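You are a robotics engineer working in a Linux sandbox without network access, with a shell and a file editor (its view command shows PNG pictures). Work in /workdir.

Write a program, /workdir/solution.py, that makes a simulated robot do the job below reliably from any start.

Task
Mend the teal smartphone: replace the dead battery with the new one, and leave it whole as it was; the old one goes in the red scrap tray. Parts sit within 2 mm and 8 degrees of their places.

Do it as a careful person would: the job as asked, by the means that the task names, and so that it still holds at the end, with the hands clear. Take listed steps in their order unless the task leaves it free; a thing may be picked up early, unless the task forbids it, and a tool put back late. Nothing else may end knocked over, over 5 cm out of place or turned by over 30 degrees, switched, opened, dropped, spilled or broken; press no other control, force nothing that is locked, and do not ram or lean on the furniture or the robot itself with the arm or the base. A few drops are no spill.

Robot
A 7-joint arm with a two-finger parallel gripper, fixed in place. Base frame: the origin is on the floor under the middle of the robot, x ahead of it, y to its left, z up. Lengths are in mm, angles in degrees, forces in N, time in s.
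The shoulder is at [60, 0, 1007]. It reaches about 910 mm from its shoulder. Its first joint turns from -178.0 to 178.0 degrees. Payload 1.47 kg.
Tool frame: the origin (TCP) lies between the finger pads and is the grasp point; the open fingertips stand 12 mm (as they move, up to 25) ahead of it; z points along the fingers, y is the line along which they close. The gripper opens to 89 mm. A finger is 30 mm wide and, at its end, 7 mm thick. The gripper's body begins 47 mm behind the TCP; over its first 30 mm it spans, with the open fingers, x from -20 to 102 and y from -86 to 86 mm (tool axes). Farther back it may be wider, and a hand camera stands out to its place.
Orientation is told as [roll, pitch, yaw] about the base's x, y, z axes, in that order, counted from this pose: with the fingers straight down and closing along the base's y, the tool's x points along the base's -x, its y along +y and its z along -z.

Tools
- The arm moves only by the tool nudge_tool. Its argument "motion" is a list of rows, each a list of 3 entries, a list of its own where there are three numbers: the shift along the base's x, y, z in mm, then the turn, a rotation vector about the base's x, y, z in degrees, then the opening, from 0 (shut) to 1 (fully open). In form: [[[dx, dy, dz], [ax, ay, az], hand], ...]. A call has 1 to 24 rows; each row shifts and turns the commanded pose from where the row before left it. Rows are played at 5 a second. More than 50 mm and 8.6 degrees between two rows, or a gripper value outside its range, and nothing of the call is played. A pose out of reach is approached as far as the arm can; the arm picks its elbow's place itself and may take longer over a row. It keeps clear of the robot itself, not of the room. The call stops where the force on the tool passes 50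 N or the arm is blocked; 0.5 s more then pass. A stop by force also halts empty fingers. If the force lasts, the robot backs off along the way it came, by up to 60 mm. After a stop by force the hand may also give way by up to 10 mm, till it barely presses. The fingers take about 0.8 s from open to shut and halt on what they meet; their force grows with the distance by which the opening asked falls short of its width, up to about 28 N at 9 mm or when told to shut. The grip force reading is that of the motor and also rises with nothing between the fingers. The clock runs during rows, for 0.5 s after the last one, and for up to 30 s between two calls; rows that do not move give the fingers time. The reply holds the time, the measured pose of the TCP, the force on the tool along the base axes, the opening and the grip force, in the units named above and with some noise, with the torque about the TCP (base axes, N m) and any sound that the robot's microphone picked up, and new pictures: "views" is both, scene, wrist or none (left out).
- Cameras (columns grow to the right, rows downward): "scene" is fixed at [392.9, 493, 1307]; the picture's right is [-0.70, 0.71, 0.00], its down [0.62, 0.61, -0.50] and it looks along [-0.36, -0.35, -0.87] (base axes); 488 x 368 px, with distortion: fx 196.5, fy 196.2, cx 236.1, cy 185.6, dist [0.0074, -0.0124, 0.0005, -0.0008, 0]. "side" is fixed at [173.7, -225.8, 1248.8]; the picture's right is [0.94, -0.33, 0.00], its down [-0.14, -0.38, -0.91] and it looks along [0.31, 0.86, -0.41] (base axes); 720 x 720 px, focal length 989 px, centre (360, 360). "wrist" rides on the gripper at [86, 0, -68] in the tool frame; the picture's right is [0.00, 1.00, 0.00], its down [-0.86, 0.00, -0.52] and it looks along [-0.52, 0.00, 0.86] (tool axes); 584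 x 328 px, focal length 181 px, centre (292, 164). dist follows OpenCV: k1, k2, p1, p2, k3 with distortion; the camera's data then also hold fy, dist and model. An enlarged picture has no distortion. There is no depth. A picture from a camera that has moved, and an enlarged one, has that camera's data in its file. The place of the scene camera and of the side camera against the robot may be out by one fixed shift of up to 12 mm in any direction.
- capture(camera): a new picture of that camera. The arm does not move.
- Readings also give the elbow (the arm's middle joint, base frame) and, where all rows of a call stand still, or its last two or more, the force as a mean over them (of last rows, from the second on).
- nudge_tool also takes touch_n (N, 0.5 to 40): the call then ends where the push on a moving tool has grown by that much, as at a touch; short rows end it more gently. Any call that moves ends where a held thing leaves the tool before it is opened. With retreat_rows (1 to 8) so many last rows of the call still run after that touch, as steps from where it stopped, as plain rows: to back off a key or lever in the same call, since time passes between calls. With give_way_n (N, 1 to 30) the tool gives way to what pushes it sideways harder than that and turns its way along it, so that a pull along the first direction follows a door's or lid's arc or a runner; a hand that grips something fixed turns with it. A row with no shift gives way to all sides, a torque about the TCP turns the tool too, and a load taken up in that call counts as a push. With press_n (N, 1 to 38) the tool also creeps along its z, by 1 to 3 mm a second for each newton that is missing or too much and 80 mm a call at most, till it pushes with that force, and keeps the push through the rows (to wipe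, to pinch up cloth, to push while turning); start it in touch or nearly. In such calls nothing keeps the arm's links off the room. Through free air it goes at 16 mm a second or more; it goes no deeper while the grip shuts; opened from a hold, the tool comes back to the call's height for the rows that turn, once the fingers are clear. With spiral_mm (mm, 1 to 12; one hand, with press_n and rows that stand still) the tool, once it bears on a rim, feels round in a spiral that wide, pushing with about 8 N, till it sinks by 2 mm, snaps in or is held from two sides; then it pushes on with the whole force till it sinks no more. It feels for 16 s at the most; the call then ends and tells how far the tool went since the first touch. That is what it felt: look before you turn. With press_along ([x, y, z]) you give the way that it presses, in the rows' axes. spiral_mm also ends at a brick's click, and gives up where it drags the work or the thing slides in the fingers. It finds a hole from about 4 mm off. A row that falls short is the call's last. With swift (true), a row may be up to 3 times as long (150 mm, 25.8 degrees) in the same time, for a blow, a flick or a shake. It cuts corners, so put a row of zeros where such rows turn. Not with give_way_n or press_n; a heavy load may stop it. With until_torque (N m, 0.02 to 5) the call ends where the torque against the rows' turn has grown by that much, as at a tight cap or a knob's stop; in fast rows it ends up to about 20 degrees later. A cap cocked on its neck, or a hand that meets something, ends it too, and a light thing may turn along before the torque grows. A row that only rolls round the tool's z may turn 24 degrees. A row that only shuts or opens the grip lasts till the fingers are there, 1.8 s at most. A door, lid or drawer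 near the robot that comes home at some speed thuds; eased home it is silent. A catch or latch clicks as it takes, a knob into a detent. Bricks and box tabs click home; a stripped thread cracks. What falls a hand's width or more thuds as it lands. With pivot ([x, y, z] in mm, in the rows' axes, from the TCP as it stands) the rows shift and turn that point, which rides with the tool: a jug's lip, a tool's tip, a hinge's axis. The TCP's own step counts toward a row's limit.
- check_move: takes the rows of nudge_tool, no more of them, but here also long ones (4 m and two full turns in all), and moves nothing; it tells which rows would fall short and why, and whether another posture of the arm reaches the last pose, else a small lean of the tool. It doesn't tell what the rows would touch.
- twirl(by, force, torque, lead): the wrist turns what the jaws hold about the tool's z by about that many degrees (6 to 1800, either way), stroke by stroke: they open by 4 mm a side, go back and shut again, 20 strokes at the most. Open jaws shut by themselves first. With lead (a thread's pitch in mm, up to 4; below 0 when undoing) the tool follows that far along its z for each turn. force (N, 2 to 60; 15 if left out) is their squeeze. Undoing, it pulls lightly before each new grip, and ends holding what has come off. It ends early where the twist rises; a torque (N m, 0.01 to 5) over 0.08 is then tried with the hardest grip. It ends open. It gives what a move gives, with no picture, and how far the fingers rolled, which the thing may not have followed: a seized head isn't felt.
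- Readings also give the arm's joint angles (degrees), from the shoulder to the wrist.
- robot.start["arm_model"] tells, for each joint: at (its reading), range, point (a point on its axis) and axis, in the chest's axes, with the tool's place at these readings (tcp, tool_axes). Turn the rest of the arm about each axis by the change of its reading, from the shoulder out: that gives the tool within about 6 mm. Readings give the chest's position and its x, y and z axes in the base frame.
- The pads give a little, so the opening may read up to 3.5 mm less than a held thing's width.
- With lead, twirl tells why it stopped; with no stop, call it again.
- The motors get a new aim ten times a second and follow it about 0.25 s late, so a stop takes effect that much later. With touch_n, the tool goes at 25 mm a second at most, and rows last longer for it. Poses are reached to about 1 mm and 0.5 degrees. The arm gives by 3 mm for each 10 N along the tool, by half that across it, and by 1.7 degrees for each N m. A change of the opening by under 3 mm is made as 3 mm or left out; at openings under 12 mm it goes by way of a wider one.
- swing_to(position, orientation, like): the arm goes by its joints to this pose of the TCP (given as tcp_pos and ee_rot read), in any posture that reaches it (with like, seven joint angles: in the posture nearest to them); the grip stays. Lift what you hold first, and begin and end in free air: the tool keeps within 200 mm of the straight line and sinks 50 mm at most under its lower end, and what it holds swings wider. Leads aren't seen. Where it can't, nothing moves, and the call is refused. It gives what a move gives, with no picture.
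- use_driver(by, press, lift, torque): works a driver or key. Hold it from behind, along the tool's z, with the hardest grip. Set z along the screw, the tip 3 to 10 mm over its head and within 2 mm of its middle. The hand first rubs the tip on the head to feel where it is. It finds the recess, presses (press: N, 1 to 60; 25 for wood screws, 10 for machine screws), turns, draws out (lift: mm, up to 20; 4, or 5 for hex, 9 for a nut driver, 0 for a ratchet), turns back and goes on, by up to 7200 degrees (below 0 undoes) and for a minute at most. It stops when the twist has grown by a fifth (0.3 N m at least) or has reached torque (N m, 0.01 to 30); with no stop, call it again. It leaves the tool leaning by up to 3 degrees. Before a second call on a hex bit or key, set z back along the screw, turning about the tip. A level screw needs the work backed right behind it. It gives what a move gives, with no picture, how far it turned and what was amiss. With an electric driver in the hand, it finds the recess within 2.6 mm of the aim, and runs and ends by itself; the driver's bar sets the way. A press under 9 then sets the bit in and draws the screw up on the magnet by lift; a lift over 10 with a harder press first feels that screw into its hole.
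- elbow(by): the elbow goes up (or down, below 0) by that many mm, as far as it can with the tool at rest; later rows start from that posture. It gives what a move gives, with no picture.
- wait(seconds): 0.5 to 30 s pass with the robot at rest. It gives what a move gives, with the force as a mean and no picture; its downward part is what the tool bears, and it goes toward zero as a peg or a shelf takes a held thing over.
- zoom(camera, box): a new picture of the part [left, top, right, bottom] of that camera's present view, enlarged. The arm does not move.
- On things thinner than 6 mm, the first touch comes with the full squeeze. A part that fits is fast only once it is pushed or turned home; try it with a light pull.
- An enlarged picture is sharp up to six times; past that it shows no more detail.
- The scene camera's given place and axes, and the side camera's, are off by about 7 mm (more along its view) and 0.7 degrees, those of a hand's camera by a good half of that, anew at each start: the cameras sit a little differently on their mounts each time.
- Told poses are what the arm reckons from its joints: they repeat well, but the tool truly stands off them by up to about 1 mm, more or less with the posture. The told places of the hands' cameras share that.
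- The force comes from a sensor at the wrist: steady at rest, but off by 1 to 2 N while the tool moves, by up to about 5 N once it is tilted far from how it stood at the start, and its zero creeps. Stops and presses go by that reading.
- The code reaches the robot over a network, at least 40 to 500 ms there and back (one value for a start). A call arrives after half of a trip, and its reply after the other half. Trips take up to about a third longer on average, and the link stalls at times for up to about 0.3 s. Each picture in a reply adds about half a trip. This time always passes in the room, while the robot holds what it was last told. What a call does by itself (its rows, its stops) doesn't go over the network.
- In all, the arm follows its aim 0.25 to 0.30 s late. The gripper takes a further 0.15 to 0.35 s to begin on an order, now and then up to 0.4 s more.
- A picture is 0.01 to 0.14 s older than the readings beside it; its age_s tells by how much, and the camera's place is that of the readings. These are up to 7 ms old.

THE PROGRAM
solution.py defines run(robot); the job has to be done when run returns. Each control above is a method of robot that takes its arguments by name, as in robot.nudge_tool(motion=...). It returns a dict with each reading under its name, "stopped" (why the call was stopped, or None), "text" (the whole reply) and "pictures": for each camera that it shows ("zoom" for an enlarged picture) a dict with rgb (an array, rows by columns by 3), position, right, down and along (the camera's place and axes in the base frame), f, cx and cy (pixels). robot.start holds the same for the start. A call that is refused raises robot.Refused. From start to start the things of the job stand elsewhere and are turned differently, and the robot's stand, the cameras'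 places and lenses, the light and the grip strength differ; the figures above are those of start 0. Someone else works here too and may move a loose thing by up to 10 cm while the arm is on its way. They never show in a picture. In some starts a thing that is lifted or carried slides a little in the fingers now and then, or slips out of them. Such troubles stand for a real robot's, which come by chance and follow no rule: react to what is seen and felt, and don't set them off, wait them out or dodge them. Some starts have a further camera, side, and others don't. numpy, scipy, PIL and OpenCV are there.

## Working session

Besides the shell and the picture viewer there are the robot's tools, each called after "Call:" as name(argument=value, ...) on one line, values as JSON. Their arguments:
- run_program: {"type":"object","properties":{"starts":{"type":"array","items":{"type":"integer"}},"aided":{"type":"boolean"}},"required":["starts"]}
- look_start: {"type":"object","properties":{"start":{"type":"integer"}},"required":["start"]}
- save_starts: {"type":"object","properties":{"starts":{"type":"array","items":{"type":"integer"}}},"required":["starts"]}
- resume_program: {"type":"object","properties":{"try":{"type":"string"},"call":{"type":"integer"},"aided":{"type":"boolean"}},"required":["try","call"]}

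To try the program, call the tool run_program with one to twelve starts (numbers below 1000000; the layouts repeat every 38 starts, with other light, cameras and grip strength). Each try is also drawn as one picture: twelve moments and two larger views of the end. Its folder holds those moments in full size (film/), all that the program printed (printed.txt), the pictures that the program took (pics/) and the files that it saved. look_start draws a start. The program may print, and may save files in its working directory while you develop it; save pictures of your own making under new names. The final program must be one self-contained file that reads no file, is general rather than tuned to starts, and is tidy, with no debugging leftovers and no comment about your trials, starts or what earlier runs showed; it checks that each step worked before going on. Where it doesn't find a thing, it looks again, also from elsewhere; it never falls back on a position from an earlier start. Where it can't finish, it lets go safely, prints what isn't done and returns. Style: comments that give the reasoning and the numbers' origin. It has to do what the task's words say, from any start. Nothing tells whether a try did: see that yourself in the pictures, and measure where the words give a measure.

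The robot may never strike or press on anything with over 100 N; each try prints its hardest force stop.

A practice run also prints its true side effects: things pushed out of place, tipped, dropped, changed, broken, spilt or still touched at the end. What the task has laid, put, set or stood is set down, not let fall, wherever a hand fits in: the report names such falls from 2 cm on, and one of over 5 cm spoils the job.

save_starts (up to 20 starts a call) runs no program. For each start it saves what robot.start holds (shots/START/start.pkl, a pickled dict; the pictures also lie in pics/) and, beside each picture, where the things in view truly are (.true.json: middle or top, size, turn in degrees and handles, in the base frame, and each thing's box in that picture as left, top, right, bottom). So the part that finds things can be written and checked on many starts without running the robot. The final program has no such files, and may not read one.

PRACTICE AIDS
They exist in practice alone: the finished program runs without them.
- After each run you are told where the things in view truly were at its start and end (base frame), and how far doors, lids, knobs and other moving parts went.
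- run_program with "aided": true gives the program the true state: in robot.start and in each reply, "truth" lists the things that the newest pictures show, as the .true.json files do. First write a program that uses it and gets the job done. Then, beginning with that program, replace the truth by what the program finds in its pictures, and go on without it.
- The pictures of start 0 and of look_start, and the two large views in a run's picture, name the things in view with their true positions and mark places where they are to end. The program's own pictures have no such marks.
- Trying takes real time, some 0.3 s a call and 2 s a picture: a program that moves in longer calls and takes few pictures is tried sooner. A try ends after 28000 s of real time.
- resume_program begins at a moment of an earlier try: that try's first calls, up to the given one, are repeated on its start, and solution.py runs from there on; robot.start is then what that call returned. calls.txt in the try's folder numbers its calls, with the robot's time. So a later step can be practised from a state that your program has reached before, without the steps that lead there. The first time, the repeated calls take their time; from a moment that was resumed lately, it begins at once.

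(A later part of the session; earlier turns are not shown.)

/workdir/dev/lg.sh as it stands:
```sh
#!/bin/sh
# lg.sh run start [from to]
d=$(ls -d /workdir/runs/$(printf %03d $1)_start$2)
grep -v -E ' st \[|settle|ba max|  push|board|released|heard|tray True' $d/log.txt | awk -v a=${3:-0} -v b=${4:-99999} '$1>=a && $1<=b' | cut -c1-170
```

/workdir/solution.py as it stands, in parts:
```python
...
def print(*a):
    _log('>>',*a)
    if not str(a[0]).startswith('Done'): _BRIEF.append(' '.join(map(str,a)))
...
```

```bash
cd /workdir && sed -n 420,812p src/50_job.py; cat dev/build.sh dev/slipbuild.sh
```

```text
        ground = self.ground(points, CLUTTER * ~bare[self.cell(points)])
        depth = np.maximum(ground - points[:, 2], 0)
        return min(depth.max(), 3) + np.sum(depth ** 2) / 50

    def choose_hold(self, part):
        """The hold with the most room on a part that has just been located.
        Its cost is infinite if no hold is within reach."""
        T, upset = self.places[part], self.needs_turning(part)
        off = inv(self.seat(part)) @ T
        if np.linalg.norm(off[:3, 3]) < 3 and slope_of(off) < 3 and not upset:
            return usual_hold(part)
        bare = self.green | self.off_mat | self.bare_mat(self.arm.wide_view())

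        def cost(hold):
            """On the scale of a clash. A hold like one that has failed counts as three corners."""
            hand = T @ hold.hand
            askew = (hand[2, 0] / 0.2) ** 2         # a finger that is lower meets the floor
            again = sum(12 * math.exp(-unlike(hand, other) / 12) for other in self.failed)
            way = slope_of(hand) / 45 + abs(self.arm.last_joint(hand) - self.arm.joints[6]) / 200
            return hold.cost + self.clash(hand, hold.width, bare) + askew + again + way

        holds = all_holds(part)
        if part in self.arm.fallen:     # its pose is too unsure for any hold to be the usual one
            holds = [replace(hold, cost=hold.cost or SECOND_PICK) for hold in holds]
        hold = min(holds + tipping_holds(part) * upset, key=cost)
        return hold if cost(hold) < math.inf else replace(hold, cost=math.inf)

    def open_mat(self, part):
        """Two maps: where the part may lie, and where the fingers may stand. They may also
        stand beyond the mat's border, and in the room kept for taking the other parts again."""
        for_part, for_fingers = self.green & ~self.off_mat, self.green | self.off_mat
        for other, T in self.places.items():
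            if other is not part:
                kept = self.area(T, other.size[0] + 2 * FINGER_ROOM, 2 * FINGER_HALF_WIDTH)
                for_fingers &= ~self.area(T, *other.size[:2])
                for_part &= for_fingers & ~kept
        return for_part & ~self.area(self.phone, *FIXTURE[0][:2]), for_fingers

    def spots(self, part, near, holds, free):
        """The poses, nearest first, at which a part lies within the free area and the holds
        are well within reach. A turn of 3 degrees counts as 1 mm, the way toward the
        leaflet fourfold."""
        points, (w, l, h) = self.map_points()[::2, ::2], part.size
        back = np.maximum(apply(inv(self.phone), points)[..., 1] - BACK, 0)
        way = np.linalg.norm(points - near[:3, 3], axis=-1) + 3 * back
        found = []
        for yaw in range(0, 360, 15):
            shape = stamp(0, part.tab / 2, w, l + part.tab, yaw + 180, 72, MAP_CELL)
            fits = signal.fftconvolve(~free, shape, "same")[::2, ::2] < 0.5
            heading = yaw_of(self.phone) + yaw
            for hold in holds:
                fits &= self.arm.overreach(spin(heading) @ hold.hand, points) < -12
            cost = way + abs(wrap(heading - yaw_of(near))) / 3
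            found += zip(cost[fits], points[fits] + h * UP, repeat(heading))
        return (level(point, heading) for _, point, heading in sorted(found, key=lambda f: f[0]))

    def free_spot(self, part, near, holds):
        """A place to lay a part, near a pose and with room for these holds. The margin
        around it is cut where room is short; in the end the least cramped place has to do."""
        rooms = [ndimage.distance_transform_edt(free) * MAP_CELL for free in self.open_mat(part)]
        cramped = []
        for margin in (20, 12, 6, 3, 0):
            for_part, for_fingers = (room > margin for room in rooms)
            for spot in self.spots(part, near, holds, for_part):
                clash = sum(self.clash(spot @ hold.hand, hold.width, for_fingers) for hold in holds)
                if clash == 0:
                    return spot
                if margin == 0 and clash < math.inf:
                    cramped.append((spot, -clash))
        if not cramped:
            raise Setback("there is no free place on the mat")
        return best(cramped)[0]

    # ---- Handling ----

    def approach(self, goal):
        """Takes the hand over an unusual pose. It turns high up, and leans only when there."""
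        arm, goal = self.arm, at_height(goal, self.arm.hand[2, 3])
        arm.go(flat(arm.hand))
        arm.go(at_height(flat(goal), self.top + HIGH))
        arm.untwist()
        arm.go(flat(goal))
        arm.go(goal)

    def straddle(self, part, hold, goal):
        """Brings the open fingers down on either side of a part."""
        arm, gap = self.arm, hold.width + 2 * FINGER_PLAY
        out = unit(UP - goal[2, 0] * goal[:3, 0])       # upward, but with each finger in its plane
        start = shifted(goal, (arm.hand - goal)[2, 3] / out[2] * out)
        arm.set_gap(gap)
        (self.approach if hold.cost else arm.go)(start)
        above = shifted(goal, (part.depth + 3) * out)
        if arm.feel(above, 5):
            raise Setback("something is in the fingers' way")
        arm.settle(above, (0.45, 0.45, 1))      # in the phone the fingers have about 1 mm to spare
        if hold.cost:
            # The height of a fallen part is less sure, so the fingers feel for the floor. They
            # come back by what they lengthen as they close.
            longer = finger_reach(hold.width) - finger_reach(gap)
            arm.feel(shifted(goal, -(longer + 3) * out), 1.5)
            arm.move(shifted(arm.hand, (longer + 0.6) * out))
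        elif not arm.feel(goal, 2) or arm.hand[2, 3] < goal[2, 3] + 1:
            arm.settle(goal, (1, 1, 0.4))
        # It takes 1.5 mm to hold a part by. One that is hemmed in is pinched with less in the
        # end: even a miss shifts it to where there may be more room.
        if arm.hand[2, 3] > goal[2, 3] + part.depth - 1.5 and not (hold.cost and self.hard_to_get):
            raise Setback("the fingers do not get down beside it")

    def pinch(self, part, hold):
        """Closes the fingers on a part and returns the width that they hold. They stop short
        of it first: a finger caught behind a rib would pull on it with twice the grip force."""
        arm, before = self.arm, self.arm.force
        arm.set_gap(hold.width + 1)
        if np.linalg.norm(arm.force - before) < 12:     # a loose part gives way under far less
            arm.set_gap(0)
            # Taken lengthwise, a battery may have a finger on its tab or beside it.
            for width in (hold.width, hold.width - part.tab * (hold.turn % 180 > 0)):
                # A hold that reads narrow is on an edge only; it has to do if no better one is had.
                if arm.fits(width) and (arm.gap > width - 1 or self.hard_to_get):
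                    return width
        arm.set_gap(max(arm.gap, hold.width) + 2 * FINGER_PLAY)
        raise Setback("the fingers do not close on it")

    def drag(self, part):
        """Draws a part 25 mm toward more room, or back within reach, with the shut fingertips
        on its top. Their pads grip it better than it grips what it lies on."""
        arm, T = self.arm, self.places[part]
        bare = self.green | self.off_mat | self.area(T, *np.add(part.size[:2], 8))
        spots = np.vstack([apply(T, k * part.corners()[::2]) for k in (0, 0.4, 0.8)])

        def bad(way):
            """Steps up, drops of over 10 mm, and how far the upright hand stays out of reach."""
            swept = np.vstack([spots + k * way for k in (0.5, 1, 1.5)]) - part.size[2] * UP
            step = self.ground(swept, CLUTTER * ~bare[self.cell(swept)]) - swept[:, 2]
            beyond = arm.overreach(shifted(flat(T), way + 50 * UP))
            return np.maximum(step, -10 - step).clip(0).sum() + max(beyond + 20, 0)

        def cost(hand):
            """Only the tray and the fixture count: the fingers stay over loose things."""
            clashes = [self.clash(shifted(hand, k * way), 0, bare | True) for k in (0, 1)]
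            return sum(clashes) + math.dist(hand[:2, 3], T[:2, 3]) / 20 + slope_of(hand) / 10

        way = min((apply(spin(yaw), (25, 0, 0)) for yaw in range(0, 360, 15)), key=bad)
        # Leaned fingers touch with a corner, and reach 140 mm farther.
        tips = [pose(turn=(lean, 0, 0)) @ pose((0, y, finger_reach(0)))
                for lean, y in ((0, -12), (0, 0), (0, 12), (30, 15), (-30, -15))]
        places = product(spots, yaw_of(self.phone) + np.arange(0, 360, 45), tips)
        hand = min((level(spot, yaw) @ tip for spot, yaw, tip in places), key=cost)
        self.approach(hand)
        arm.set_gap(0)
        if not arm.feel(shifted(hand, 5 * UP), 5) and arm.feel(shifted(hand, -5 * UP), 1.5):
            arm.move(shifted(arm.hand, way), 3, press_n=4, press_along=[0, 0, -1])

    def take(self, part):
        """Picks up a part that has just been located."""
        arm, T, hold = self.arm, self.places[part], self.choose_hold(part)
        self.views_before = self.views
        if hold.cost == math.inf:
            self.drag(part)
            raise Setback("it is out of reach")
        self.failed.append(T @ hold.hand)
        if hold.cost and len(self.failed) % 3 == 0:         # instead of every third pick
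            self.drag(part)
            raise Setback("it is hemmed in")
        self.straddle(part, hold, T @ hold.hand)
        width = self.pinch(part, hold)
        T = T @ pose((0, (hold.width - width) / 2, 0))      # the jaws have centred it
        arm.held, arm.width, self.hold, self.grip = part, width, hold, inv(arm.hand) @ T
        # Squeezing frees the clips, so it comes out with no pull to speak of.
        if not arm.move(shifted(arm.hand, 9 * UP), 3, rest=0, touch_n=20):
            arm.set_gap(hold.width + 2 * FINGER_PLAY)
            raise Setback("it does not come away")
        self.failed = []
        arm.fallen.discard(part)
        if self.on_mat(part, T):        # where it lay, and its shadow of 4 mm, is free now
            w, l, _ = part.size
            self.green |= self.area(T @ pose((0, part.tab / 2, 0)), w + 8, l + part.tab + 8)

    def carry(self, part, T):
        """Takes the held part over a place, no higher than it takes to pass over the phone."""
        arm, goal = self.arm, T @ inv(self.grip)
        way = [goal]
        if self.hold.cost and abs(wrap(yaw_of(goal) - yaw_of(arm.hand))) > 25:
            way = [flat(arm.hand), flat(goal), goal]        # a leaned hand would sweep wide
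        body = np.vstack([apply(self.grip, part.corners()), hand_points(arm.width)])
        z = self.top + CARRY - min((body @ hand[2, :3]).min() for hand in [arm.hand] + way)
        try:
            arm.rise(z, 20)
            for hand in way:
                arm.go(at_height(hand, z), 25)
        finally:        # if it has fallen, this is where to look first
            self.places[part] = at_height(flat(arm.hand @ self.grip), self.mat + part.size[2])

    def release(self):
        """Opens the fingers and lifts them clear of the part, which is 8 mm high at most."""
        self.arm.set_gap(self.arm.width + 2 * FINGER_PLAY)
        self.arm.go(shifted(self.arm.hand, 12 * UP), 6)

    def set_down(self, part, T):
        """Lowers the held part until it touches, and lets go. If that is early, the place is
        taken, unless the part has swung in the fingers and hangs lower than it is thought to."""
        arm = self.arm
        self.carry(part, T)
        sure = self.hold.cost == 0 and self.see_grip(part)
        goal = T @ inv(self.grip)
        slow = shifted(goal, (3.5 if sure else 10) * UP)        # the soonest that it can touch
        if not arm.feel(slow, 5):
            arm.feel(shifted(goal, -4 * UP), 1.5)
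        if sure and arm.hand[2, 3] > slow[2, 3]:
            self.green &= np.linalg.norm(self.map_points() - T[:3, 3], axis=-1) > 25
            raise Setback("the place is not free")
        self.release()

    def needs_turning(self, part):
        """Scrap may lie either way up; any other part has to be face up."""
        return part in self.face_down and part is not DEAD_BATTERY

    def put_aside(self, part):
        """Lays the held part on a free place, turning it face up if it was taken for that."""
        arm, tipping = self.arm, self.hold.cost < 0
        at_release = tipped(part, self.hold) if tipping else np.eye(4)
        to_be_tipped = self.needs_turning(part) and not tipping
        then = tipping_holds(part)[0] if to_be_tipped else usual_hold(part)
        here = arm.hand @ self.grip
        leaving = self.hold.cost == 0 and math.dist(here[:3, 3], self.seat(part)[:3, 3]) < 25
        spot = self.free_spot(part, self.gate(part) if leaving else here,
                              [Hold(at_release @ self.hold.hand, arm.width), then])
        if leaving:
            self.carry(part, self.gate(part))
        self.set_down(part, spot @ at_release)
        self.places[part] = spot
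        if self.hold.cost:              # it has to be seen afresh which side is up
            arm.fallen.add(part)
        if not self.on_mat(part, self.locate(part)):
            raise Setback("it does not lie flat on the mat")

    def fetch(self, part):
        """Gets a part that has just been located into the usual hold, face up. One that
        lies too awkwardly for that is first laid out afresh."""
        for _ in range(4):          # free it, turn it over, take it, and one to spare
            self.take(part)
            if self.hold.cost == 0 and not self.needs_turning(part):
                return
            self.put_aside(part)
        raise Setback("it cannot be got into the usual hold")

    # ---- The steps. Each begins with empty fingers, from whatever a setback has left. ----

    def park(self, part):
        """Lays a part on the mat, unless it lies there already with room for the usual hold."""
        self.survey()
        if not self.on_mat(part, self.locate(part)) or self.choose_hold(part).cost:
            self.take(part)
            self.put_aside(part)

    def in_tray(self, part):
        """Whether all of a part is inside the tray and under its rim, as both are seen now."""
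        if not (self.survey() or self.see_tray(self.look_out(3))):
            raise Setback("the tray is not to be seen")
        corners = apply(self.locate(part), part.corners())
        return self.outside_tray(corners).max() < 0 and corners[:, 2].max() < self.tray[2, 3] - 5

    def tray_spot(self, part):
        """The held part in the tray's middle: square to it and across the phone, which keeps
        the camera off the leaflet, or else turned to where the hand has most room."""
        yaw = yaw_of(self.phone) - 90 + wrap(yaw_of(self.tray) - yaw_of(self.phone), 90)
        middle = level((*self.tray[:2, 3], self.mat + TRAY_FLOOR + part.size[2]), yaw)
        turns = sorted(range(-180, 180, 15), key=abs)
        spots = [middle @ spin(turn) @ pose((0, -part.tab / 2, 0)) for turn in turns]
        hold = self.hold
        return min(spots, key=lambda T: self.clash(T @ hold.hand, hold.width, self.green))

    def scrap(self, part):
        """Lays a part in the tray, unless it is there already."""
        if self.in_tray(part):
            return
        self.fetch(part)
        for _ in range(4):          # the tray may be moved while the hand is on its way
            aim = self.tray[:2, 3]
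            self.carry(part, self.tray_spot(part))
            if self.see_tray(self.arm.wide_view()) and math.dist(self.tray[:2, 3], aim) < 10:
                break
        else:
            raise Setback("the tray is not under the hand")
        spot = self.tray_spot(part)
        self.set_down(part, spot)
        self.places[part] = spot
        if not self.in_tray(part):
            raise Setback("it is not in the tray")

    def install(self, part):
        """Takes a part from wherever it is and fits it into the phone."""
        self.survey()
        self.locate(part)
        self.fetch(part)
        self.carry(part, self.gate(part))
        if not any(self.insert(part, aim) for aim in AIMS):
            raise Setback("it does not go down into its seat")
        self.places[part] = self.seat(part)
        self.release()
        self.check_seat(part)

    def insert(self, part, aim):
        """Lowers the held part into its seat and pushes it home; False if it stays high."""
        arm = self.arm
        # Right over its seat the cover would hide the board.
        self.carry(part, self.seat(part) @ pose((0, -42 if part is COVER else 0, 0)))
        seat = self.see_board() @ pose(part.seat)
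        if part is COVER:
            self.carry(part, seat)
        if not self.see_grip(part):
            raise Setback("it is not to be made out in the fingers")
        # The fingertips have 1.2 mm to the floor; a swing of 4 degrees takes 1 mm of that.
        off = self.hold.hand @ self.grip
        if abs(off[1, 3]) > part.room or off[2, 3] > 1 or np.linalg.norm(turn_of(off)) > 4:
            raise Setback("it sits askew in the fingers")
        goal = seat @ pose(aim) @ inv(self.grip)
        above = shifted(goal, (part.size[2] + 1.5) * UP)
        arm.feel(above, 3)
        arm.settle(above, (0.3, 0.3, 1))        # well within the fit's play
        arm.zero_force()
        arm.feel(shifted(goal, 1.5 * UP), 1)
        return self.press_home(part, goal[2, 3])

    def press_home(self, part, z):
        """Pushes on a part that is home with the TCP at that height. Before its clips catch,
        it stands up to 1.6 mm high; if it is well above that, it is on a rim and is not forced."""
        highest = z + (2.6 if part.snap else 1.2)
        height = self.arm.push(part.snap or SLIDING_FORCE, z - 2, highest)
        return self.arm.snapped or height < highest

    def check_seat(self, part):
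        """Sees that the part is in its place, to twice its play, and feels that it is all the
        way down, to half the height at which it would rest on its clips."""
        T = self.locate(part)
        seat = self.seat(part) if part is COVER else self.see_board() @ pose(part.seat)
        off = inv(seat) @ T
        if np.linalg.norm(off[:2, 3]) > 1.6 or abs(wrap(yaw_of(off), part.period)) > 3:
            raise Setback("it is not in its seat")
        limit = self.seat(part)[2, 3] + 0.8
        if self.touch(seat, 5) > limit:
            self.press_home(part, seat[2, 3] + finger_reach(0))
            if self.touch(seat, 5) > limit:
                raise Setback("it stands proud of its seat")

    def persist(self, what, step, *parts):
        """Does a step, trying again after a setback. False if no try works."""
        for _ in range(TRIES):
            try:
                if self.arm.held:
                    self.put_aside(self.arm.held)
                step(*parts)
                print("Done:", what)
                return True
            except (Setback, self.robot.Refused) as setback:
                print(f"Setback ({what}): {setback}")
        return False

    def stand_clear(self):
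        """Takes the hand up, away from everything."""
        if self.phone is not None:
            self.look_out(0)

    def let_go(self):
        """The last resort for a part that cannot be put aside: it is lowered where it is."""
        self.arm.feel(shifted(self.arm.hand, -80 * UP), 2)
        self.arm.set_gap(FULL_GAP)
        self.stand_clear()


def run(robot):
    job = Job(robot)
    # The leaflet's order.
    steps = [
        ("find the phone", job.find_phone),
        ("calibrate the hand camera", job.calibrate),
        ("take off the cover", job.park, COVER),
        ("take out the coil plate", job.park, COIL),
        ("take out the connector bracket", job.park, BRACKET),
        ("put the dead battery in the scrap tray", job.scrap, DEAD_BATTERY),
        ("fit the new battery", job.install, NEW_BATTERY),
        ("refit the connector bracket", job.install, BRACKET),
        ("refit the coil plate", job.install, COIL),
        ("refit the cover", job.install, COVER),
        ("see that the dead battery is still in the tray", job.scrap, DEAD_BATTERY),
    ]
    for k, step in enumerate(steps):
        if not job.persist(*step):
            print("Not done:", "; ".join(what for what, *_ in steps[k:]))
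            break
    if not job.persist("stand clear", job.stand_clear) and job.arm.held:
        with suppress(Setback, robot.Refused):
            job.let_go()
#!/bin/sh
cd /workdir
cat src/*.py > solution.py
[ "$1" = final ] || cat dev/hooks.py >> solution.py
python3 -m py_compile solution.py
#!/bin/sh
# slipbuild.sh seed chance most lo hi
cd /workdir
cat src/*.py dev/hooks.py > solution.py
echo "SEED='$1'; CHANCE=$2; MOST=$3; OUT=IN=($4,$5); ONLY='$6'" >> solution.py
cat dev/slips.py >> solution.py
python3 -m py_compile solution.py
```

```bash
cd /workdir && sh dev/slipbuild.sh r58 0.3 2 15 110 && cat dev/slips.py && cat dev/hooks.py | head -150
```

```text
# ===== practice only: let go of parts on the way, to exercise the recovery =====
import random
_S={'left':None,'n':0,'hit':set()}
_take=Job.take
def _t(self,part):
    _S['left']=None; _take(self,part)
    rng=_S.setdefault('rng',random.Random(str(self.robot.start['joint angles'])+SEED))
    seated=np.linalg.norm((self.places[part]-self.seat(part))[:3,3])<5
    key=(part.name,_J['step'])
    if key not in _S['hit'] and _S['n']<MOST and any(w in part.name for w in ONLY.split(',')):
        _S['hit'].add(key)
        if rng.random()<CHANCE: _S['left']=rng.uniform(*(OUT if seated else IN))*(1.9 if part is COVER else 1); _S['way']='out' if seated else 'in'
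Job.take=_t
_persist=Job.persist
def _ps(self,what,*a): _J['step']=what; return _persist(self,what,*a)
Job.persist=_ps
_play2=Arm.play
def _p2(self,steps,**o):
    if not(self.held and _S['left'] is not None and not o): return _play2(self,steps,**o) if sys._getframe(1).f_code.co_name!='push' else _pushlog(self,steps,**o)
    j=_J['job']; at=(self.hand@j.grip)[:3,3].copy(); seat=j.seat(self.held)[:2,3]
    for k,(d,w) in enumerate(steps):
        for f in np.linspace(.1,1,10):
            r=np.linalg.norm((at+f*np.array(d))[:2]-seat)
            if (r>_S['left'] if _S['way']=='out' else r<_S['left']):
                _S['left']=None; _S['n']+=1; part=self.held
                _play2(self,list(steps[:k])+[(f*np.array(d),f*np.array(w))])
                _log('DROP',part.name,_S['way'],_rel(self.hand@j.grip).round()); _BRIEF.append(f'[drop {part.name[:7]} {_S["way"]} {r:.0f}]')
                j.robot.nudge_tool(motion=[[[0,0,0],[0,0,0],min(1,(self.width+8)/FULL_GAP)]]*3)
                return _play2(self,[STILL]*3)
        at+=d
    return _play2(self,steps,**o)
def _pushlog(self,steps,**o):
    r=_play2(self,steps,**o); j=_J['job']; _log('    push',_rel(self.hand@j.grip if self.held else self.hand)[[0,1,2,5]],'F',(self.force-self.tare)@j.phone[:3,:3]); return r
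Arm.play=_p2

# ===================== development hooks =====================
import functools, sys, time, pickle
np.set_printoptions(precision=2, suppress=True, linewidth=200)
_LOG=[]; _J={}; _BRIEF=[]
_print=print
def _log(*a):
    j=_J.get('job'); t=getattr(j.arm,'t',0) if j else 0
    _LOG.append(f"{t:6.0f} #{_J.get('calls',0):<4}"+' '.join(str(x) for x in a))
def print(*a):
    _log('>>',*a)
    if not str(a[0]).startswith('Done'): _BRIEF.append(' '.join(map(str,a)))
def _rel(T):
    j=_J['job']
    if T is None: return None
    return numbers(T) if j.phone is None else numbers(inv(j.phone)@T)
def _tr(p):
    t=_J.get('truth',{}).get({'cover':'smartphone cover'}.get(p.name,p.name)); j=_J['job']
    return '' if not t else f"T{apply(inv(j.phone),t['centre']).round().astype(int).tolist()} y{wrap(t['yaw']-45):.0f} t{t.get('tilt',0)}"
class _Proxy:
    def __init__(s,r): s._r=r; s.start=r.start; s.Refused=r.Refused
    def __getattr__(s,n):
        f=getattr(s._r,n)
        def g(**k):
            r=f(**k); _J['calls']=_J.get('calls',0)+1
            if 't' in r: _J['job'].arm.t=r['t']
            if 'elbow' in r: _J.setdefault('joints',[]).append(f"{_J['calls']} {n} {r['tcp_pos']} {r['ee_rot']} {r['joint angles']} {r['elbow']}")
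            if r.get('heard'): _log('heard',r['heard'])
            if r.get('stopped') and 'as was asked' not in str(r['stopped']): _log('STOP',r['stopped'])
            if 'out of reach' in r.get('text',''): _log('REACH',[l for l in r['text'].split('\n') if 'out of reach' in l][0][:300],r['joint angles'],r['tcp_pos'],r['ee_rot'])
            if r.get('truth'):
                t=r['truth']; t=t.get('things',t) if isinstance(t,dict) else t
                for x in t: _J.setdefault('truth',{})[x['name']]=x
            return r
        return g
def _wrap(cls,name,after):
    f=getattr(cls,name)
    @functools.wraps(f)
    def g(self,*a,**k):
        r=f(self,*a,**k); after(self,r,*a,**k); return r
    setattr(cls,name,g)
_fit=fit
def fit(view,edges,guess,spread,reach=4.0):
    T,q=_fit(view,edges,guess,spread,reach); _J.setdefault('q',[]).append(round(float(q),2)); return T,q
def _q():
    q=_J.get('q',[]); _J['q']=[]; return q if len(q)<4 else (q[0],max(q),len(q),q[-1])
_VIEWS=[]
def _keep(arm,v,*a): _VIEWS.append((_J['calls'],arm.hand.copy(),v.pose.copy(),arm.gains.copy()))
_wrap(Arm,'close_view',_keep); _wrap(Arm,'wide_view',_keep)
_wrap(Job,'spot_phone',lambda j,r:_log('spot',None if r is None else numbers(r),_q()))
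_wrap(Job,'find_phone',lambda j,r:_log('gains',j.arm.gains))
_wrap(Job,'calibrate',lambda j,r:_log('calib',numbers(j.phone),'cam',numbers(inv(pose((0,86,68),(148.85,0,0)))@j.arm.camera),_q()))
_wrap(Job,'touch',lambda j,r,T,d:_log('touch',round(r-T[2,3],2),'F',j.arm.force-j.arm.tare))
_wrap(Job,'sight',lambda j,r,p,g:_log('sight',p.name,*(['none at',_rel(g)[:3].round()] if r is None else [_rel(r[0]).round(1),'q%.2f m%.2f'%(r[1],j.merit(p,r)),'DOWN'*(r.look is not p)]),'n',len(_J.pop('q',[])),_tr(p)))
_wrap(Job,'measure',lambda j,r,p,l,g:_log('measure',p.name,_rel(r[0]).round(1),'q%.2f'%r[1],'n',len(_J.pop('q',[])),_tr(p)))
_wrap(Job,'see_tray',lambda j,r,*a:(r or _q()) and r and _log('tray',r,_rel(j.tray),_q()))
_wrap(Job,'free_spot',lambda j,r,p,*a:_log('spot for',p.name,_rel(r)))
_wrap(Job,'see_grip',lambda j,r,p:_log('grip',p.name,numbers(j.hold.hand@j.grip),_q(),j.arm.gap))
_wrap(Job,'take',lambda j,r,p:_log('picked',p.name,numbers(j.hold.hand@j.grip),j.arm.gap))
_wrap(Job,'choose_hold',lambda j,r,p:r.cost and _log('HOLD',p.name,'turn',r.turn,numbers(spin(-r.turn)@r.hand)[[1,3]].round(),'cost %.1f'%r.cost,'slope %.0f'%slope_of(j.places[p]@r.hand)))
_wrap(Job,'straddle',lambda j,r,p,h,g:h.cost and _log('straddle',numbers(inv(g)@j.arm.hand),'F',j.arm.force))
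_wrap(Arm,'set_gap',lambda a,r,g:sys._getframe(2).f_code.co_name=='pinch' and _log('  shut',g,a.gap,a.force))
_wrap(Job,'see_board',lambda j,r:_log('board',_rel(r),_q()))
_wrap(Job,'release',lambda j,r:_log('released'))
_wrap(Arm,'settle',lambda a,r,g,t:_log('  settle',numbers(inv(g)@a.hand),'F',a.force))
_play=Arm.play
def _p(self,steps,**o):
    r=_play(self,steps,**o)
    if sys._getframe(1).f_code.co_name=='push':
        j=_J['job']; _log('    push',_rel(self.hand@j.grip if self.held else self.hand)[[0,1,2,5]],'F',(self.force-self.tare)@j.phone[:3,:3])
    if sys._getframe(1).f_code.co_name=='settle' and _J.get('verbose'):
        _log('    st',numbers(inv(sys._getframe(1).f_locals['goal'])@self.hand))
    return r
Arm.play=_p
_J['verbose']=False
_ls=least_squares
def least_squares(f,x,**k):
    r=_ls(f,x,**k); _log('ba max',abs(r.fun).max().round(1),'rms',r.fun.std().round(2),r.fun.round(1) if _J.get('verbose') else ''); return r
_init=Job.__init__
def _i(self,robot): _J['job']=self; _init(self,robot)
Job.__init__=_i
_run=run
def run(robot):
    t0=time.process_time()
    try: _run(_Proxy(robot))
    finally:
        open('log.txt','w').write('\n'.join(_LOG)+'\n'); open('joints.txt','w').write('\n'.join(_J['joints'])+'\n'); pickle.dump(_VIEWS,open('views.pkl','wb'))
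        _print(' | '.join(b.split('): ')[-1] for b,c in zip(_BRIEF,['']+_BRIEF) if b!=c and not(c.startswith('[drop') and 'slipped' in b))[:900],'cpu %.0f'%(time.process_time()-t0))
if hasattr(Job,'drag'):
    _mv=Arm.move
    def _m(self,goal,step=40.0,rest=1,**o):
        if 'press_n' in o: _log('DRAG from',_rel(self.hand).round(1),'to',_rel(goal)[:3].round(1),'F',self.force)
        r=_mv(self,goal,step,rest,**o)
        if 'press_n' in o: _log('DRAG end',_rel(self.hand).round(1),'F',self.force,r)
        return r
    Arm.move=_m
_sg=Job.sight
def _s(self,*a):
    if getattr(self.arm,'t',0)>_J.setdefault('t0',getattr(self.arm,'t',0))+1700: raise RuntimeError('practice time cut')
    return _sg(self,*a)
Job.sight=_s
```

Call:
run_program(starts=[126,127,128,129,130,131,132,133,134,135,136,137], aided=true)

```text
start 126: the program ran to its end; ended at 768 s after 500 calls; force stops 0; side effects: none; picture: runs/058_start126/film.png
truly, at the start (base frame, mm): new battery middle [392.0, 358.0, 754.0], turned 23.0 degrees; smartphone cover middle [424.0, 509.0, 775.0], turned 45.0 degrees; red scrap tray top [272.0, 442.0, 744.0], turned 45.0 degrees; battery rest middle [394.0, 352.0, 746.0], turned 23.0 degrees; scrap tray middle [272.0, 442.0, 752.0], turned 45.0 degrees
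truly, at the end (base frame, mm): new battery middle [428.0, 505.0, 773.0], turned 45.0 degrees; smartphone cover middle [424.0, 509.0, 775.0], turned 45.0 degrees; dead battery middle [273.0, 442.0, 746.0], turned -45.0 degrees; red scrap tray top [272.0, 442.0, 744.0], turned 45.0 degrees; scrap tray middle [272.0, 442.0, 752.0], turned 45.0 degrees; battery rest middle [394.0, 352.0, 746.0], turned 23.0 degrees; smartphone leaflet middle [222.0, 690.0, 873.0], turned 49.0 degrees; polishing cloth middle [652.0, 760.0, 758.0], its own corners [[708.0, 748.0, 741.0], [695.0, 827.0, 751.0], [525.0, 755.0, 741.0], [667.0, 699.0, 741.0]], 24% lying open
[drop cover out 93] | [drop cover in 69] cpu 84

start 127: the program ran to its end; ended at 1125 s after 633 calls; force stops 0; side effects: none; picture: runs/058_start127/film.png
truly, at the start (base frame, mm): new battery middle [319.0, 409.0, 754.0], turned 18.0 degrees; smartphone cover middle [353.0, 580.0, 775.0], turned 45.0 degrees; red scrap tray top [229.0, 506.0, 744.0], turned 122.0 degrees; battery rest middle [321.0, 402.0, 746.0], turned 18.0 degrees
truly, at the end (base frame, mm): new battery middle [357.0, 576.0, 773.0], turned 45.0 degrees; smartphone cover middle [353.0, 580.0, 775.0], turned 45.0 degrees; dead battery middle [236.0, 511.0, 746.0], turned -58.0 degrees; red scrap tray top [229.0, 506.0, 744.0], turned 122.0 degrees; scrap tray middle [229.0, 506.0, 752.0], turned 122.0 degrees; smartphone leaflet middle [157.0, 757.0, 873.0], turned 46.0 degrees; battery rest middle [321.0, 402.0, 746.0], turned 18.0 degrees; polishing cloth middle [582.0, 831.0, 758.0], its own corners [[637.0, 819.0, 741.0], [625.0, 898.0, 751.0], [454.0, 826.0, 741.0], [596.0, 770.0, 741.0]], 24%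 lying open
it slipped out of the fingers | [drop new bat in 85] cpu 194

start 128: the program ran to its end; ended at 883 s after 511 calls; force stops 0; side effects: none; picture: runs/058_start128/film.png
truly, at the start (base frame, mm): new battery middle [431.0, 366.0, 754.0], turned 66.0 degrees; smartphone cover middle [424.0, 509.0, 775.0], turned 45.0 degrees; red scrap tray top [272.0, 442.0, 744.0], turned 45.0 degrees; door lever middle [-200.0, 467.0, 1021.0], turned to -0.0 degrees (shut 0.0, open 40.0); smartphone leaflet middle [229.0, 671.0, 873.0], turned 49.0 degrees; scrap tray middle [272.0, 442.0, 752.0], turned 45.0 degrees; door middle [-405.0, 263.0, 999.0], turned to 0.0 degrees (shut 0.0, open 100.0)
truly, at the end (base frame, mm): new battery middle [428.0, 506.0, 773.0], turned 45.0 degrees; smartphone cover middle [424.0, 509.0, 775.0], turned 45.0 degrees; dead battery middle [273.0, 443.0, 746.0], turned -45.0 degrees; red scrap tray top [272.0, 442.0, 744.0], turned 45.0 degrees; scrap tray middle [272.0, 442.0, 752.0], turned 45.0 degrees; smartphone leaflet middle [229.0, 671.0, 873.0], turned 49.0 degrees; battery rest middle [437.0, 363.0, 746.0], turned 66.0 degrees; polishing cloth middle [652.0, 760.0, 758.0], its own corners [[708.0, 748.0, 741.0], [695.0, 827.0, 751.0], [525.0, 755.0, 741.0], [667.0, 699.0, 741.0]], 24% lying open
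truly, parts that move: door lever turns from 0 (shut) to 40 (open) degrees: -0 at the start, -0 to -0 on the way, -0 at the end; door turns from 0 (shut) to 100 (open) degrees: 0 at the start, 0 to 0 on the way, 0 at the end
[drop coil pl out 104] | [drop dead ba out 18] cpu 109

start 129: the program ran to its end; ended at 908 s after 575 calls; force stops 0; side effects: none; picture: runs/058_start129/film.png
truly, at the start (base frame, mm): new battery middle [251.0, 314.0, 754.0], turned 28.0 degrees; smartphone cover middle [353.0, 509.0, 775.0], turned 45.0 degrees; red scrap tray top [201.0, 442.0, 744.0], turned 45.0 degrees; battery rest middle [254.0, 309.0, 746.0], turned 28.0 degrees; scrap tray middle [201.0, 442.0, 752.0], turned 45.0 degrees
truly, at the end (base frame, mm): new battery middle [357.0, 506.0, 773.0], turned 45.0 degrees; smartphone cover middle [353.0, 509.0, 775.0], turned 45.0 degrees; dead battery middle [202.0, 443.0, 746.0], turned -45.0 degrees; red scrap tray top [201.0, 442.0, 744.0], turned 45.0 degrees; scrap tray middle [201.0, 442.0, 752.0], turned 45.0 degrees; smartphone leaflet middle [170.0, 700.0, 873.0], turned 41.0 degrees; battery rest middle [254.0, 309.0, 746.0], turned 28.0 degrees; polishing cloth middle [582.0, 760.0, 758.0], its own corners [[637.0, 748.0, 741.0], [625.0, 827.0, 751.0], [454.0, 755.0, 741.0], [596.0, 699.0, 741.0]], 24% lying open
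[drop coil pl out 102] | it slipped out of the fingers | [drop connect in 32] cpu 112

start 130: the program ran to its end; ended at 689 s after 482 calls; force stops 0; side effects: none; picture: runs/058_start130/film.png
truly, at the start (base frame, mm): new battery middle [294.0, 369.0, 754.0], turned 46.0 degrees; smartphone cover middle [353.0, 580.0, 775.0], turned 45.0 degrees; red scrap tray top [227.0, 517.0, 744.0], turned 31.0 degrees; scrap tray middle [227.0, 517.0, 752.0], turned 31.0 degrees; battery rest middle [299.0, 365.0, 746.0], turned 46.0 degrees; door lever middle [-271.0, 538.0, 1021.0], turned to -0.0 degrees (shut 0.0, open 40.0); smartphone leaflet middle [150.0, 744.0, 873.0], turned 45.0 degrees
truly, at the end (base frame, mm): new battery middle [357.0, 576.0, 773.0], turned 45.0 degrees; smartphone cover middle [353.0, 580.0, 775.0], turned 45.0 degrees; dead battery middle [229.0, 518.0, 746.0], turned -59.0 degrees; red scrap tray top [227.0, 517.0, 744.0], turned 31.0 degrees; scrap tray middle [227.0, 517.0, 752.0], turned 31.0 degrees; smartphone leaflet middle [150.0, 744.0, 873.0], turned 45.0 degrees; battery rest middle [299.0, 365.0, 746.0], turned 46.0 degrees; polishing cloth middle [582.0, 831.0, 758.0], its own corners [[637.0, 819.0, 741.0], [625.0, 898.0, 751.0], [454.0, 826.0, 741.0], [596.0, 770.0, 741.0]], 24% lying open
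truly, parts that move: door lever turns from 0 (shut) to 40 (open) degrees: -0 at the start, -0 to -0 on the way, -0 at the end
[drop new bat in 98] cpu 81

start 131: the program ran to its end; ended at 1003 s after 603 calls; force stops 0; side effects: none; picture: runs/058_start131/film.png
truly, at the start (base frame, mm): new battery middle [303.0, 425.0, 754.0], turned 32.0 degrees; smartphone cover middle [283.0, 580.0, 775.0], turned 45.0 degrees; red scrap tray top [131.0, 513.0, 744.0], turned 45.0 degrees; scrap tray middle [131.0, 513.0, 752.0], turned 45.0 degrees; battery rest middle [306.0, 420.0, 746.0], turned 32.0 degrees; smartphone leaflet middle [88.0, 710.0, 873.0], turned 45.0 degrees; door lever middle [-342.0, 538.0, 1021.0], turned to -0.0 degrees (shut 0.0, open 40.0)
truly, at the end (base frame, mm): new battery middle [287.0, 576.0, 773.0], turned 45.0 degrees; smartphone cover middle [283.0, 580.0, 775.0], turned 45.0 degrees; dead battery middle [137.0, 519.0, 746.0], turned -45.0 degrees; red scrap tray top [131.0, 513.0, 744.0], turned 45.0 degrees; scrap tray middle [131.0, 513.0, 752.0], turned 45.0 degrees; smartphone leaflet middle [88.0, 710.0, 873.0], turned 45.0 degrees; battery rest middle [307.0, 420.0, 746.0], turned 32.0 degrees; polishing cloth middle [511.0, 831.0, 758.0], its own corners [[567.0, 819.0, 741.0], [554.0, 898.0, 751.0], [384.0, 826.0, 741.0], [526.0, 770.0, 741.0]], 24% lying open
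truly, parts that move: door lever turns from 0 (shut) to 40 (open) degrees: -0 at the start, -0 to -0 on the way, -0 at the end
it slipped out of the fingers | the fingers do not get down beside it | it slipped out of the fingers | the fingers do not get down beside it cpu 166

start 132: the program ran to its end; ended at 706 s after 482 calls; force stops 0; side effects: none; picture: runs/058_start132/film.png
truly, at the start (base frame, mm): new battery middle [422.0, 426.0, 754.0], turned 14.0 degrees; smartphone cover middle [424.0, 580.0, 775.0], turned 45.0 degrees; red scrap tray top [272.0, 513.0, 744.0], turned 45.0 degrees; scrap tray middle [272.0, 513.0, 752.0], turned 45.0 degrees; door lever middle [-200.0, 538.0, 1021.0], turned to -0.0 degrees (shut 0.0, open 40.0); battery rest middle [424.0, 420.0, 746.0], turned 14.0 degrees
truly, at the end (base frame, mm): new battery middle [428.0, 576.0, 773.0], turned 45.0 degrees; smartphone cover middle [424.0, 580.0, 775.0], turned 45.0 degrees; dead battery middle [273.0, 513.0, 746.0], turned -45.0 degrees; red scrap tray top [272.0, 513.0, 744.0], turned 45.0 degrees; scrap tray middle [272.0, 513.0, 752.0], turned 45.0 degrees; battery rest middle [424.0, 420.0, 746.0], turned 14.0 degrees; smartphone leaflet middle [311.0, 842.0, 873.0], turned 49.0 degrees; polishing cloth middle [652.0, 830.0, 758.0], its own corners [[708.0, 819.0, 741.0], [695.0, 898.0, 751.0], [525.0, 826.0, 741.0], [667.0, 770.0, 741.0]], 24% lying open
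truly, parts that move: door lever turns from 0 (shut) to 40 (open) degrees: -0 at the start, -0 to -0 on the way, -0 at the end
[drop connect out 27] | the fingers do not close on it cpu 78

start 133: the program ran to its end; ended at 761 s after 556 calls; force stops 0; side effects: none; picture: runs/058_start133/film.png
truly, at the start (base frame, mm): new battery middle [212.0, 306.0, 754.0], turned 66.0 degrees; smartphone cover middle [283.0, 509.0, 775.0], turned 45.0 degrees; red scrap tray top [131.0, 442.0, 744.0], turned 45.0 degrees; battery rest middle [218.0, 304.0, 746.0], turned 66.0 degrees; scrap tray middle [131.0, 442.0, 752.0], turned 45.0 degrees
truly, at the end (base frame, mm): new battery middle [287.0, 505.0, 773.0], turned 45.0 degrees; smartphone cover middle [283.0, 509.0, 775.0], turned 45.0 degrees; dead battery middle [131.0, 443.0, 746.0], turned -45.0 degrees; red scrap tray top [131.0, 442.0, 744.0], turned 45.0 degrees; scrap tray middle [131.0, 442.0, 752.0], turned 45.0 degrees; battery rest middle [218.0, 304.0, 746.0], turned 66.0 degrees; smartphone leaflet middle [152.0, 738.0, 873.0], turned 45.0 degrees; polishing cloth middle [511.0, 760.0, 758.0], its own corners [[567.0, 748.0, 741.0], [554.0, 827.0, 751.0], [384.0, 755.0, 741.0], [526.0, 699.0, 741.0]], 24% lying open
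[drop coil pl out 26] | [drop connect in 44] cpu 86

start 134: the program ran to its end; ended at 1052 s after 645 calls; force stops 0; side effects: none; picture: runs/058_start134/film.png
truly, at the start (base frame, mm): new battery middle [276.0, 322.0, 754.0], turned 8.0 degrees; smartphone cover middle [318.0, 474.0, 775.0], turned 45.0 degrees; red scrap tray top [166.0, 407.0, 744.0], turned 45.0 degrees; battery rest middle [277.0, 316.0, 746.0], turned 8.0 degrees; scrap tray middle [166.0, 407.0, 752.0], turned 45.0 degrees
truly, at the end (base frame, mm): new battery middle [322.0, 470.0, 773.0], turned 45.0 degrees; smartphone cover middle [318.0, 474.0, 775.0], turned 45.0 degrees; dead battery middle [168.0, 408.0, 746.0], turned -45.0 degrees; red scrap tray top [166.0, 407.0, 744.0], turned 45.0 degrees; scrap tray middle [166.0, 407.0, 752.0], turned 45.0 degrees; smartphone leaflet middle [113.0, 626.0, 873.0], turned 41.0 degrees; battery rest middle [277.0, 316.0, 746.0], turned 8.0 degrees; polishing cloth middle [546.0, 725.0, 758.0], its own corners [[602.0, 713.0, 741.0], [589.0, 792.0, 751.0], [419.0, 720.0, 741.0], [561.0, 664.0, 741.0]], 24% lying open
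[drop dead ba out 43] | the fingers do not close on it | [drop coil pl in 95] cpu 171

start 135: the program ran to its end; ended at 978 s after 573 calls; force stops 0; side effects: none; picture: runs/058_start135/film.png
truly, at the start (base frame, mm): new battery middle [349.0, 377.0, 754.0], turned 37.0 degrees; smartphone cover middle [424.0, 580.0, 775.0], turned 45.0 degrees; red scrap tray top [305.0, 527.0, 744.0], turned 135.0 degrees; battery rest middle [353.0, 371.0, 746.0], turned 37.0 degrees; scrap tray middle [305.0, 527.0, 752.0], turned 135.0 degrees
truly, at the end (base frame, mm): new battery middle [428.0, 576.0, 773.0], turned 45.0 degrees; smartphone cover middle [424.0, 580.0, 775.0], turned 45.0 degrees; dead battery middle [310.0, 532.0, 746.0], turned -45.0 degrees; red scrap tray top [305.0, 527.0, 744.0], turned 135.0 degrees; scrap tray middle [305.0, 527.0, 752.0], turned 135.0 degrees; battery rest middle [353.0, 371.0, 746.0], turned 37.0 degrees; smartphone leaflet middle [264.0, 805.0, 873.0], turned 48.0 degrees; polishing cloth middle [652.0, 831.0, 758.0], its own corners [[708.0, 819.0, 741.0], [695.0, 898.0, 751.0], [525.0, 826.0, 741.0], [667.0, 770.0, 741.0]], 24% lying open
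truly, parts that move: door lever turns from 0 (shut) to 40 (open) degrees: -0 at the start, -0 to -0 on the way, -0 at the end
[drop coil pl out 17] | [drop connect out 21] | the fingers do not close on it cpu 165

start 136: the program ran to its end; ended at 737 s after 484 calls; force stops 0; side effects: none; picture: runs/058_start136/film.png
truly, at the start (base frame, mm): new battery middle [353.0, 307.0, 754.0], turned 46.0 degrees; smartphone cover middle [389.0, 474.0, 775.0], turned 45.0 degrees; red scrap tray top [237.0, 407.0, 744.0], turned 45.0 degrees; battery rest middle [358.0, 302.0, 746.0], turned 46.0 degrees; scrap tray middle [237.0, 407.0, 752.0], turned 45.0 degrees
truly, at the end (base frame, mm): new battery middle [393.0, 470.0, 773.0], turned 45.0 degrees; smartphone cover middle [389.0, 474.0, 775.0], turned 45.0 degrees; dead battery middle [243.0, 412.0, 746.0], turned -45.0 degrees; red scrap tray top [237.0, 407.0, 744.0], turned 45.0 degrees; scrap tray middle [237.0, 407.0, 752.0], turned 45.0 degrees; battery rest middle [358.0, 302.0, 746.0], turned 46.0 degrees; smartphone leaflet middle [229.0, 708.0, 873.0], turned 44.0 degrees; polishing cloth middle [617.0, 725.0, 758.0], its own corners [[673.0, 713.0, 741.0], [660.0, 792.0, 751.0], [490.0, 720.0, 741.0], [632.0, 664.0, 741.0]], 24% lying open
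[drop coil pl out 75] | [drop connect out 54] cpu 88

start 137: the program ran to its end; ended at 1155 s after 633 calls; force stops 0; side effects: none; picture: runs/058_start137/film.png
truly, at the start (base frame, mm): new battery middle [290.0, 254.0, 754.0], turned 83.0 degrees; smartphone cover middle [353.0, 438.0, 775.0], turned 45.0 degrees; red scrap tray top [233.0, 395.0, 744.0], turned -145.0 degrees; battery rest middle [296.0, 253.0, 746.0], turned 83.0 degrees; scrap tray middle [233.0, 395.0, 752.0], turned -145.0 degrees; smartphone leaflet middle [164.0, 607.0, 873.0], turned 47.0 degrees
truly, at the end (base frame, mm): new battery middle [357.0, 435.0, 773.0], turned 45.0 degrees; smartphone cover middle [353.0, 438.0, 775.0], turned 45.0 degrees; dead battery middle [239.0, 400.0, 746.0], turned -54.0 degrees; red scrap tray top [232.0, 395.0, 744.0], turned -144.0 degrees; scrap tray middle [232.0, 395.0, 752.0], turned -144.0 degrees; smartphone leaflet middle [164.0, 607.0, 873.0], turned 47.0 degrees; battery rest middle [296.0, 253.0, 746.0], turned 83.0 degrees; polishing cloth middle [582.0, 689.0, 758.0], its own corners [[637.0, 677.0, 741.0], [625.0, 756.0, 751.0], [454.0, 685.0, 741.0], [596.0, 628.0, 741.0]], 24% lying open
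[drop coil pl out 60] | [drop connect out 74] | the fingers do not get down beside it | it is hemmed in cpu 99
```

```bash
cd /workdir && sh dev/build.sh final && awk 'length>100{print FILENAME": "FNR}' solution.py; grep -n -i -E "truth|open\(|_log|pickle|trial|start [0-9]|earlier run|debug|TODO|practice" solution.py; python3 - <<'E'
import ast,re,collections
src=open('solution.py').read(); t=ast.parse(src)
names=collections.Counter()
for n in ast.walk(t):
    if isinstance(n,ast.Name) and isinstance(n.ctx,ast.Load): names[n.id]+=1
    if isinstance(n,ast.Attribute) and isinstance(n.ctx,ast.Load): names[n.attr]+=1
for n in ast.walk(t):
    if isinstance(n,(ast.FunctionDef,ast.ClassDef)) and not names[n.name] and not n.name.startswith('__'): print('unused def',n.name)
    if isinstance(n,(ast.Import,ast.ImportFrom)):
        for a in n.names:
            if not names[(a.asname or a.name)]: print('unused import',a.name)
    if isinstance(n,ast.Name) and isinstance(n.ctx,ast.Store) and not names[n.id] and n.id!='_': print('unused var',n.id,n.lineno)
    if isinstance(n,ast.Attribute) and isinstance(n.ctx,ast.Store) and not names[n.attr]: print('unused attr',n.attr,n.lineno)
for f in ast.walk(t):
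    if isinstance(f,ast.FunctionDef):
        loads={n.id for n in ast.walk(f) if isinstance(n,ast.Name) and isinstance(n.ctx,ast.Load)}
        for a in f.args.args:
            if a.arg not in loads and a.arg!='self': print('unused arg',f.name,a.arg)
        for n in ast.walk(f):
            if isinstance(n,ast.Name) and isinstance(n.ctx,ast.Store) and n.id not in loads and n.id!='_': print('unused local',f.name,n.id)
E
wc solution.py; sh dev/lg.sh 58 137 | grep -E "DRAG|HOLD|>>|DROP"
```

```text
unused def run
 1608 11027 80995 solution.py
     9 #6   >> Done: find the phone
    38 #22  >> Done: calibrate the hand camera
    95 #58  >> Done: take off the cover
   126 #77  DROP coil plate out [59.  1. 11.  0.  0.  0.]
   133 #80  >> Setback (take out the coil plate): it slipped out of the fingers
   169 #95  HOLD coil plate turn 270 [-0. 15.] cost 4.5 slope 5
   239 #123 >> Done: take out the coil plate
   282 #150 DROP connector bracket out [-47. -29.  10.   0.   0. -90.]
   289 #153 >> Setback (take out the connector bracket): it slipped out of the fingers
   339 #176 HOLD connector bracket turn 90 [-28.  60.] cost -4.0 slope 60
   339 #177 HOLD connector bracket turn 90 [-28.  60.] cost -4.0 slope 60
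   370 #192 >> Setback (take out the connector bracket): the fingers do not get down beside it
   398 #210 HOLD connector bracket turn 270 [ 0. 30.] cost 4.5 slope 30
   398 #211 HOLD connector bracket turn 270 [ 0. 30.] cost 4.5 slope 30
   429 #226 >> Setback (take out the connector bracket): the fingers do not get down beside it
   453 #239 HOLD connector bracket turn 90 [-6. 30.] cost 4.8 slope 30
   453 #240 HOLD connector bracket turn 90 [-6. 30.] cost 4.8 slope 30
   485 #254 DRAG from [-65.8 -33.7 -10.5   0.1  -0.   -0.1] to [-90.  -27.3 -10.5] F [-0.3 -0.1  0.3]
   488 #255 DRAG end [-89.5 -27.9 -10.8  -0.   -0.2  -0.2] F [ 0.7 -1.   6.1] True
   488 #255 >> Setback (take out the connector bracket): it is hemmed in
   532 #275 HOLD connector bracket turn 90 [-28.  60.] cost -4.0 slope 60
   532 #276 HOLD connector bracket turn 90 [-28.  60.] cost -4.0 slope 60
   622 #312 >> Done: take out the connector bracket
   721 #371 >> Done: put the dead battery in the scrap tray
   842 #434 >> Done: fit the new battery
   936 #492 >> Done: refit the connector bracket
  1037 #559 >> Done: refit the coil plate
  1134 #621 >> Done: refit the cover
  1150 #631 >> Done: see that the dead battery is still in the tray
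  1154 #633 >> Done: stand clear
```

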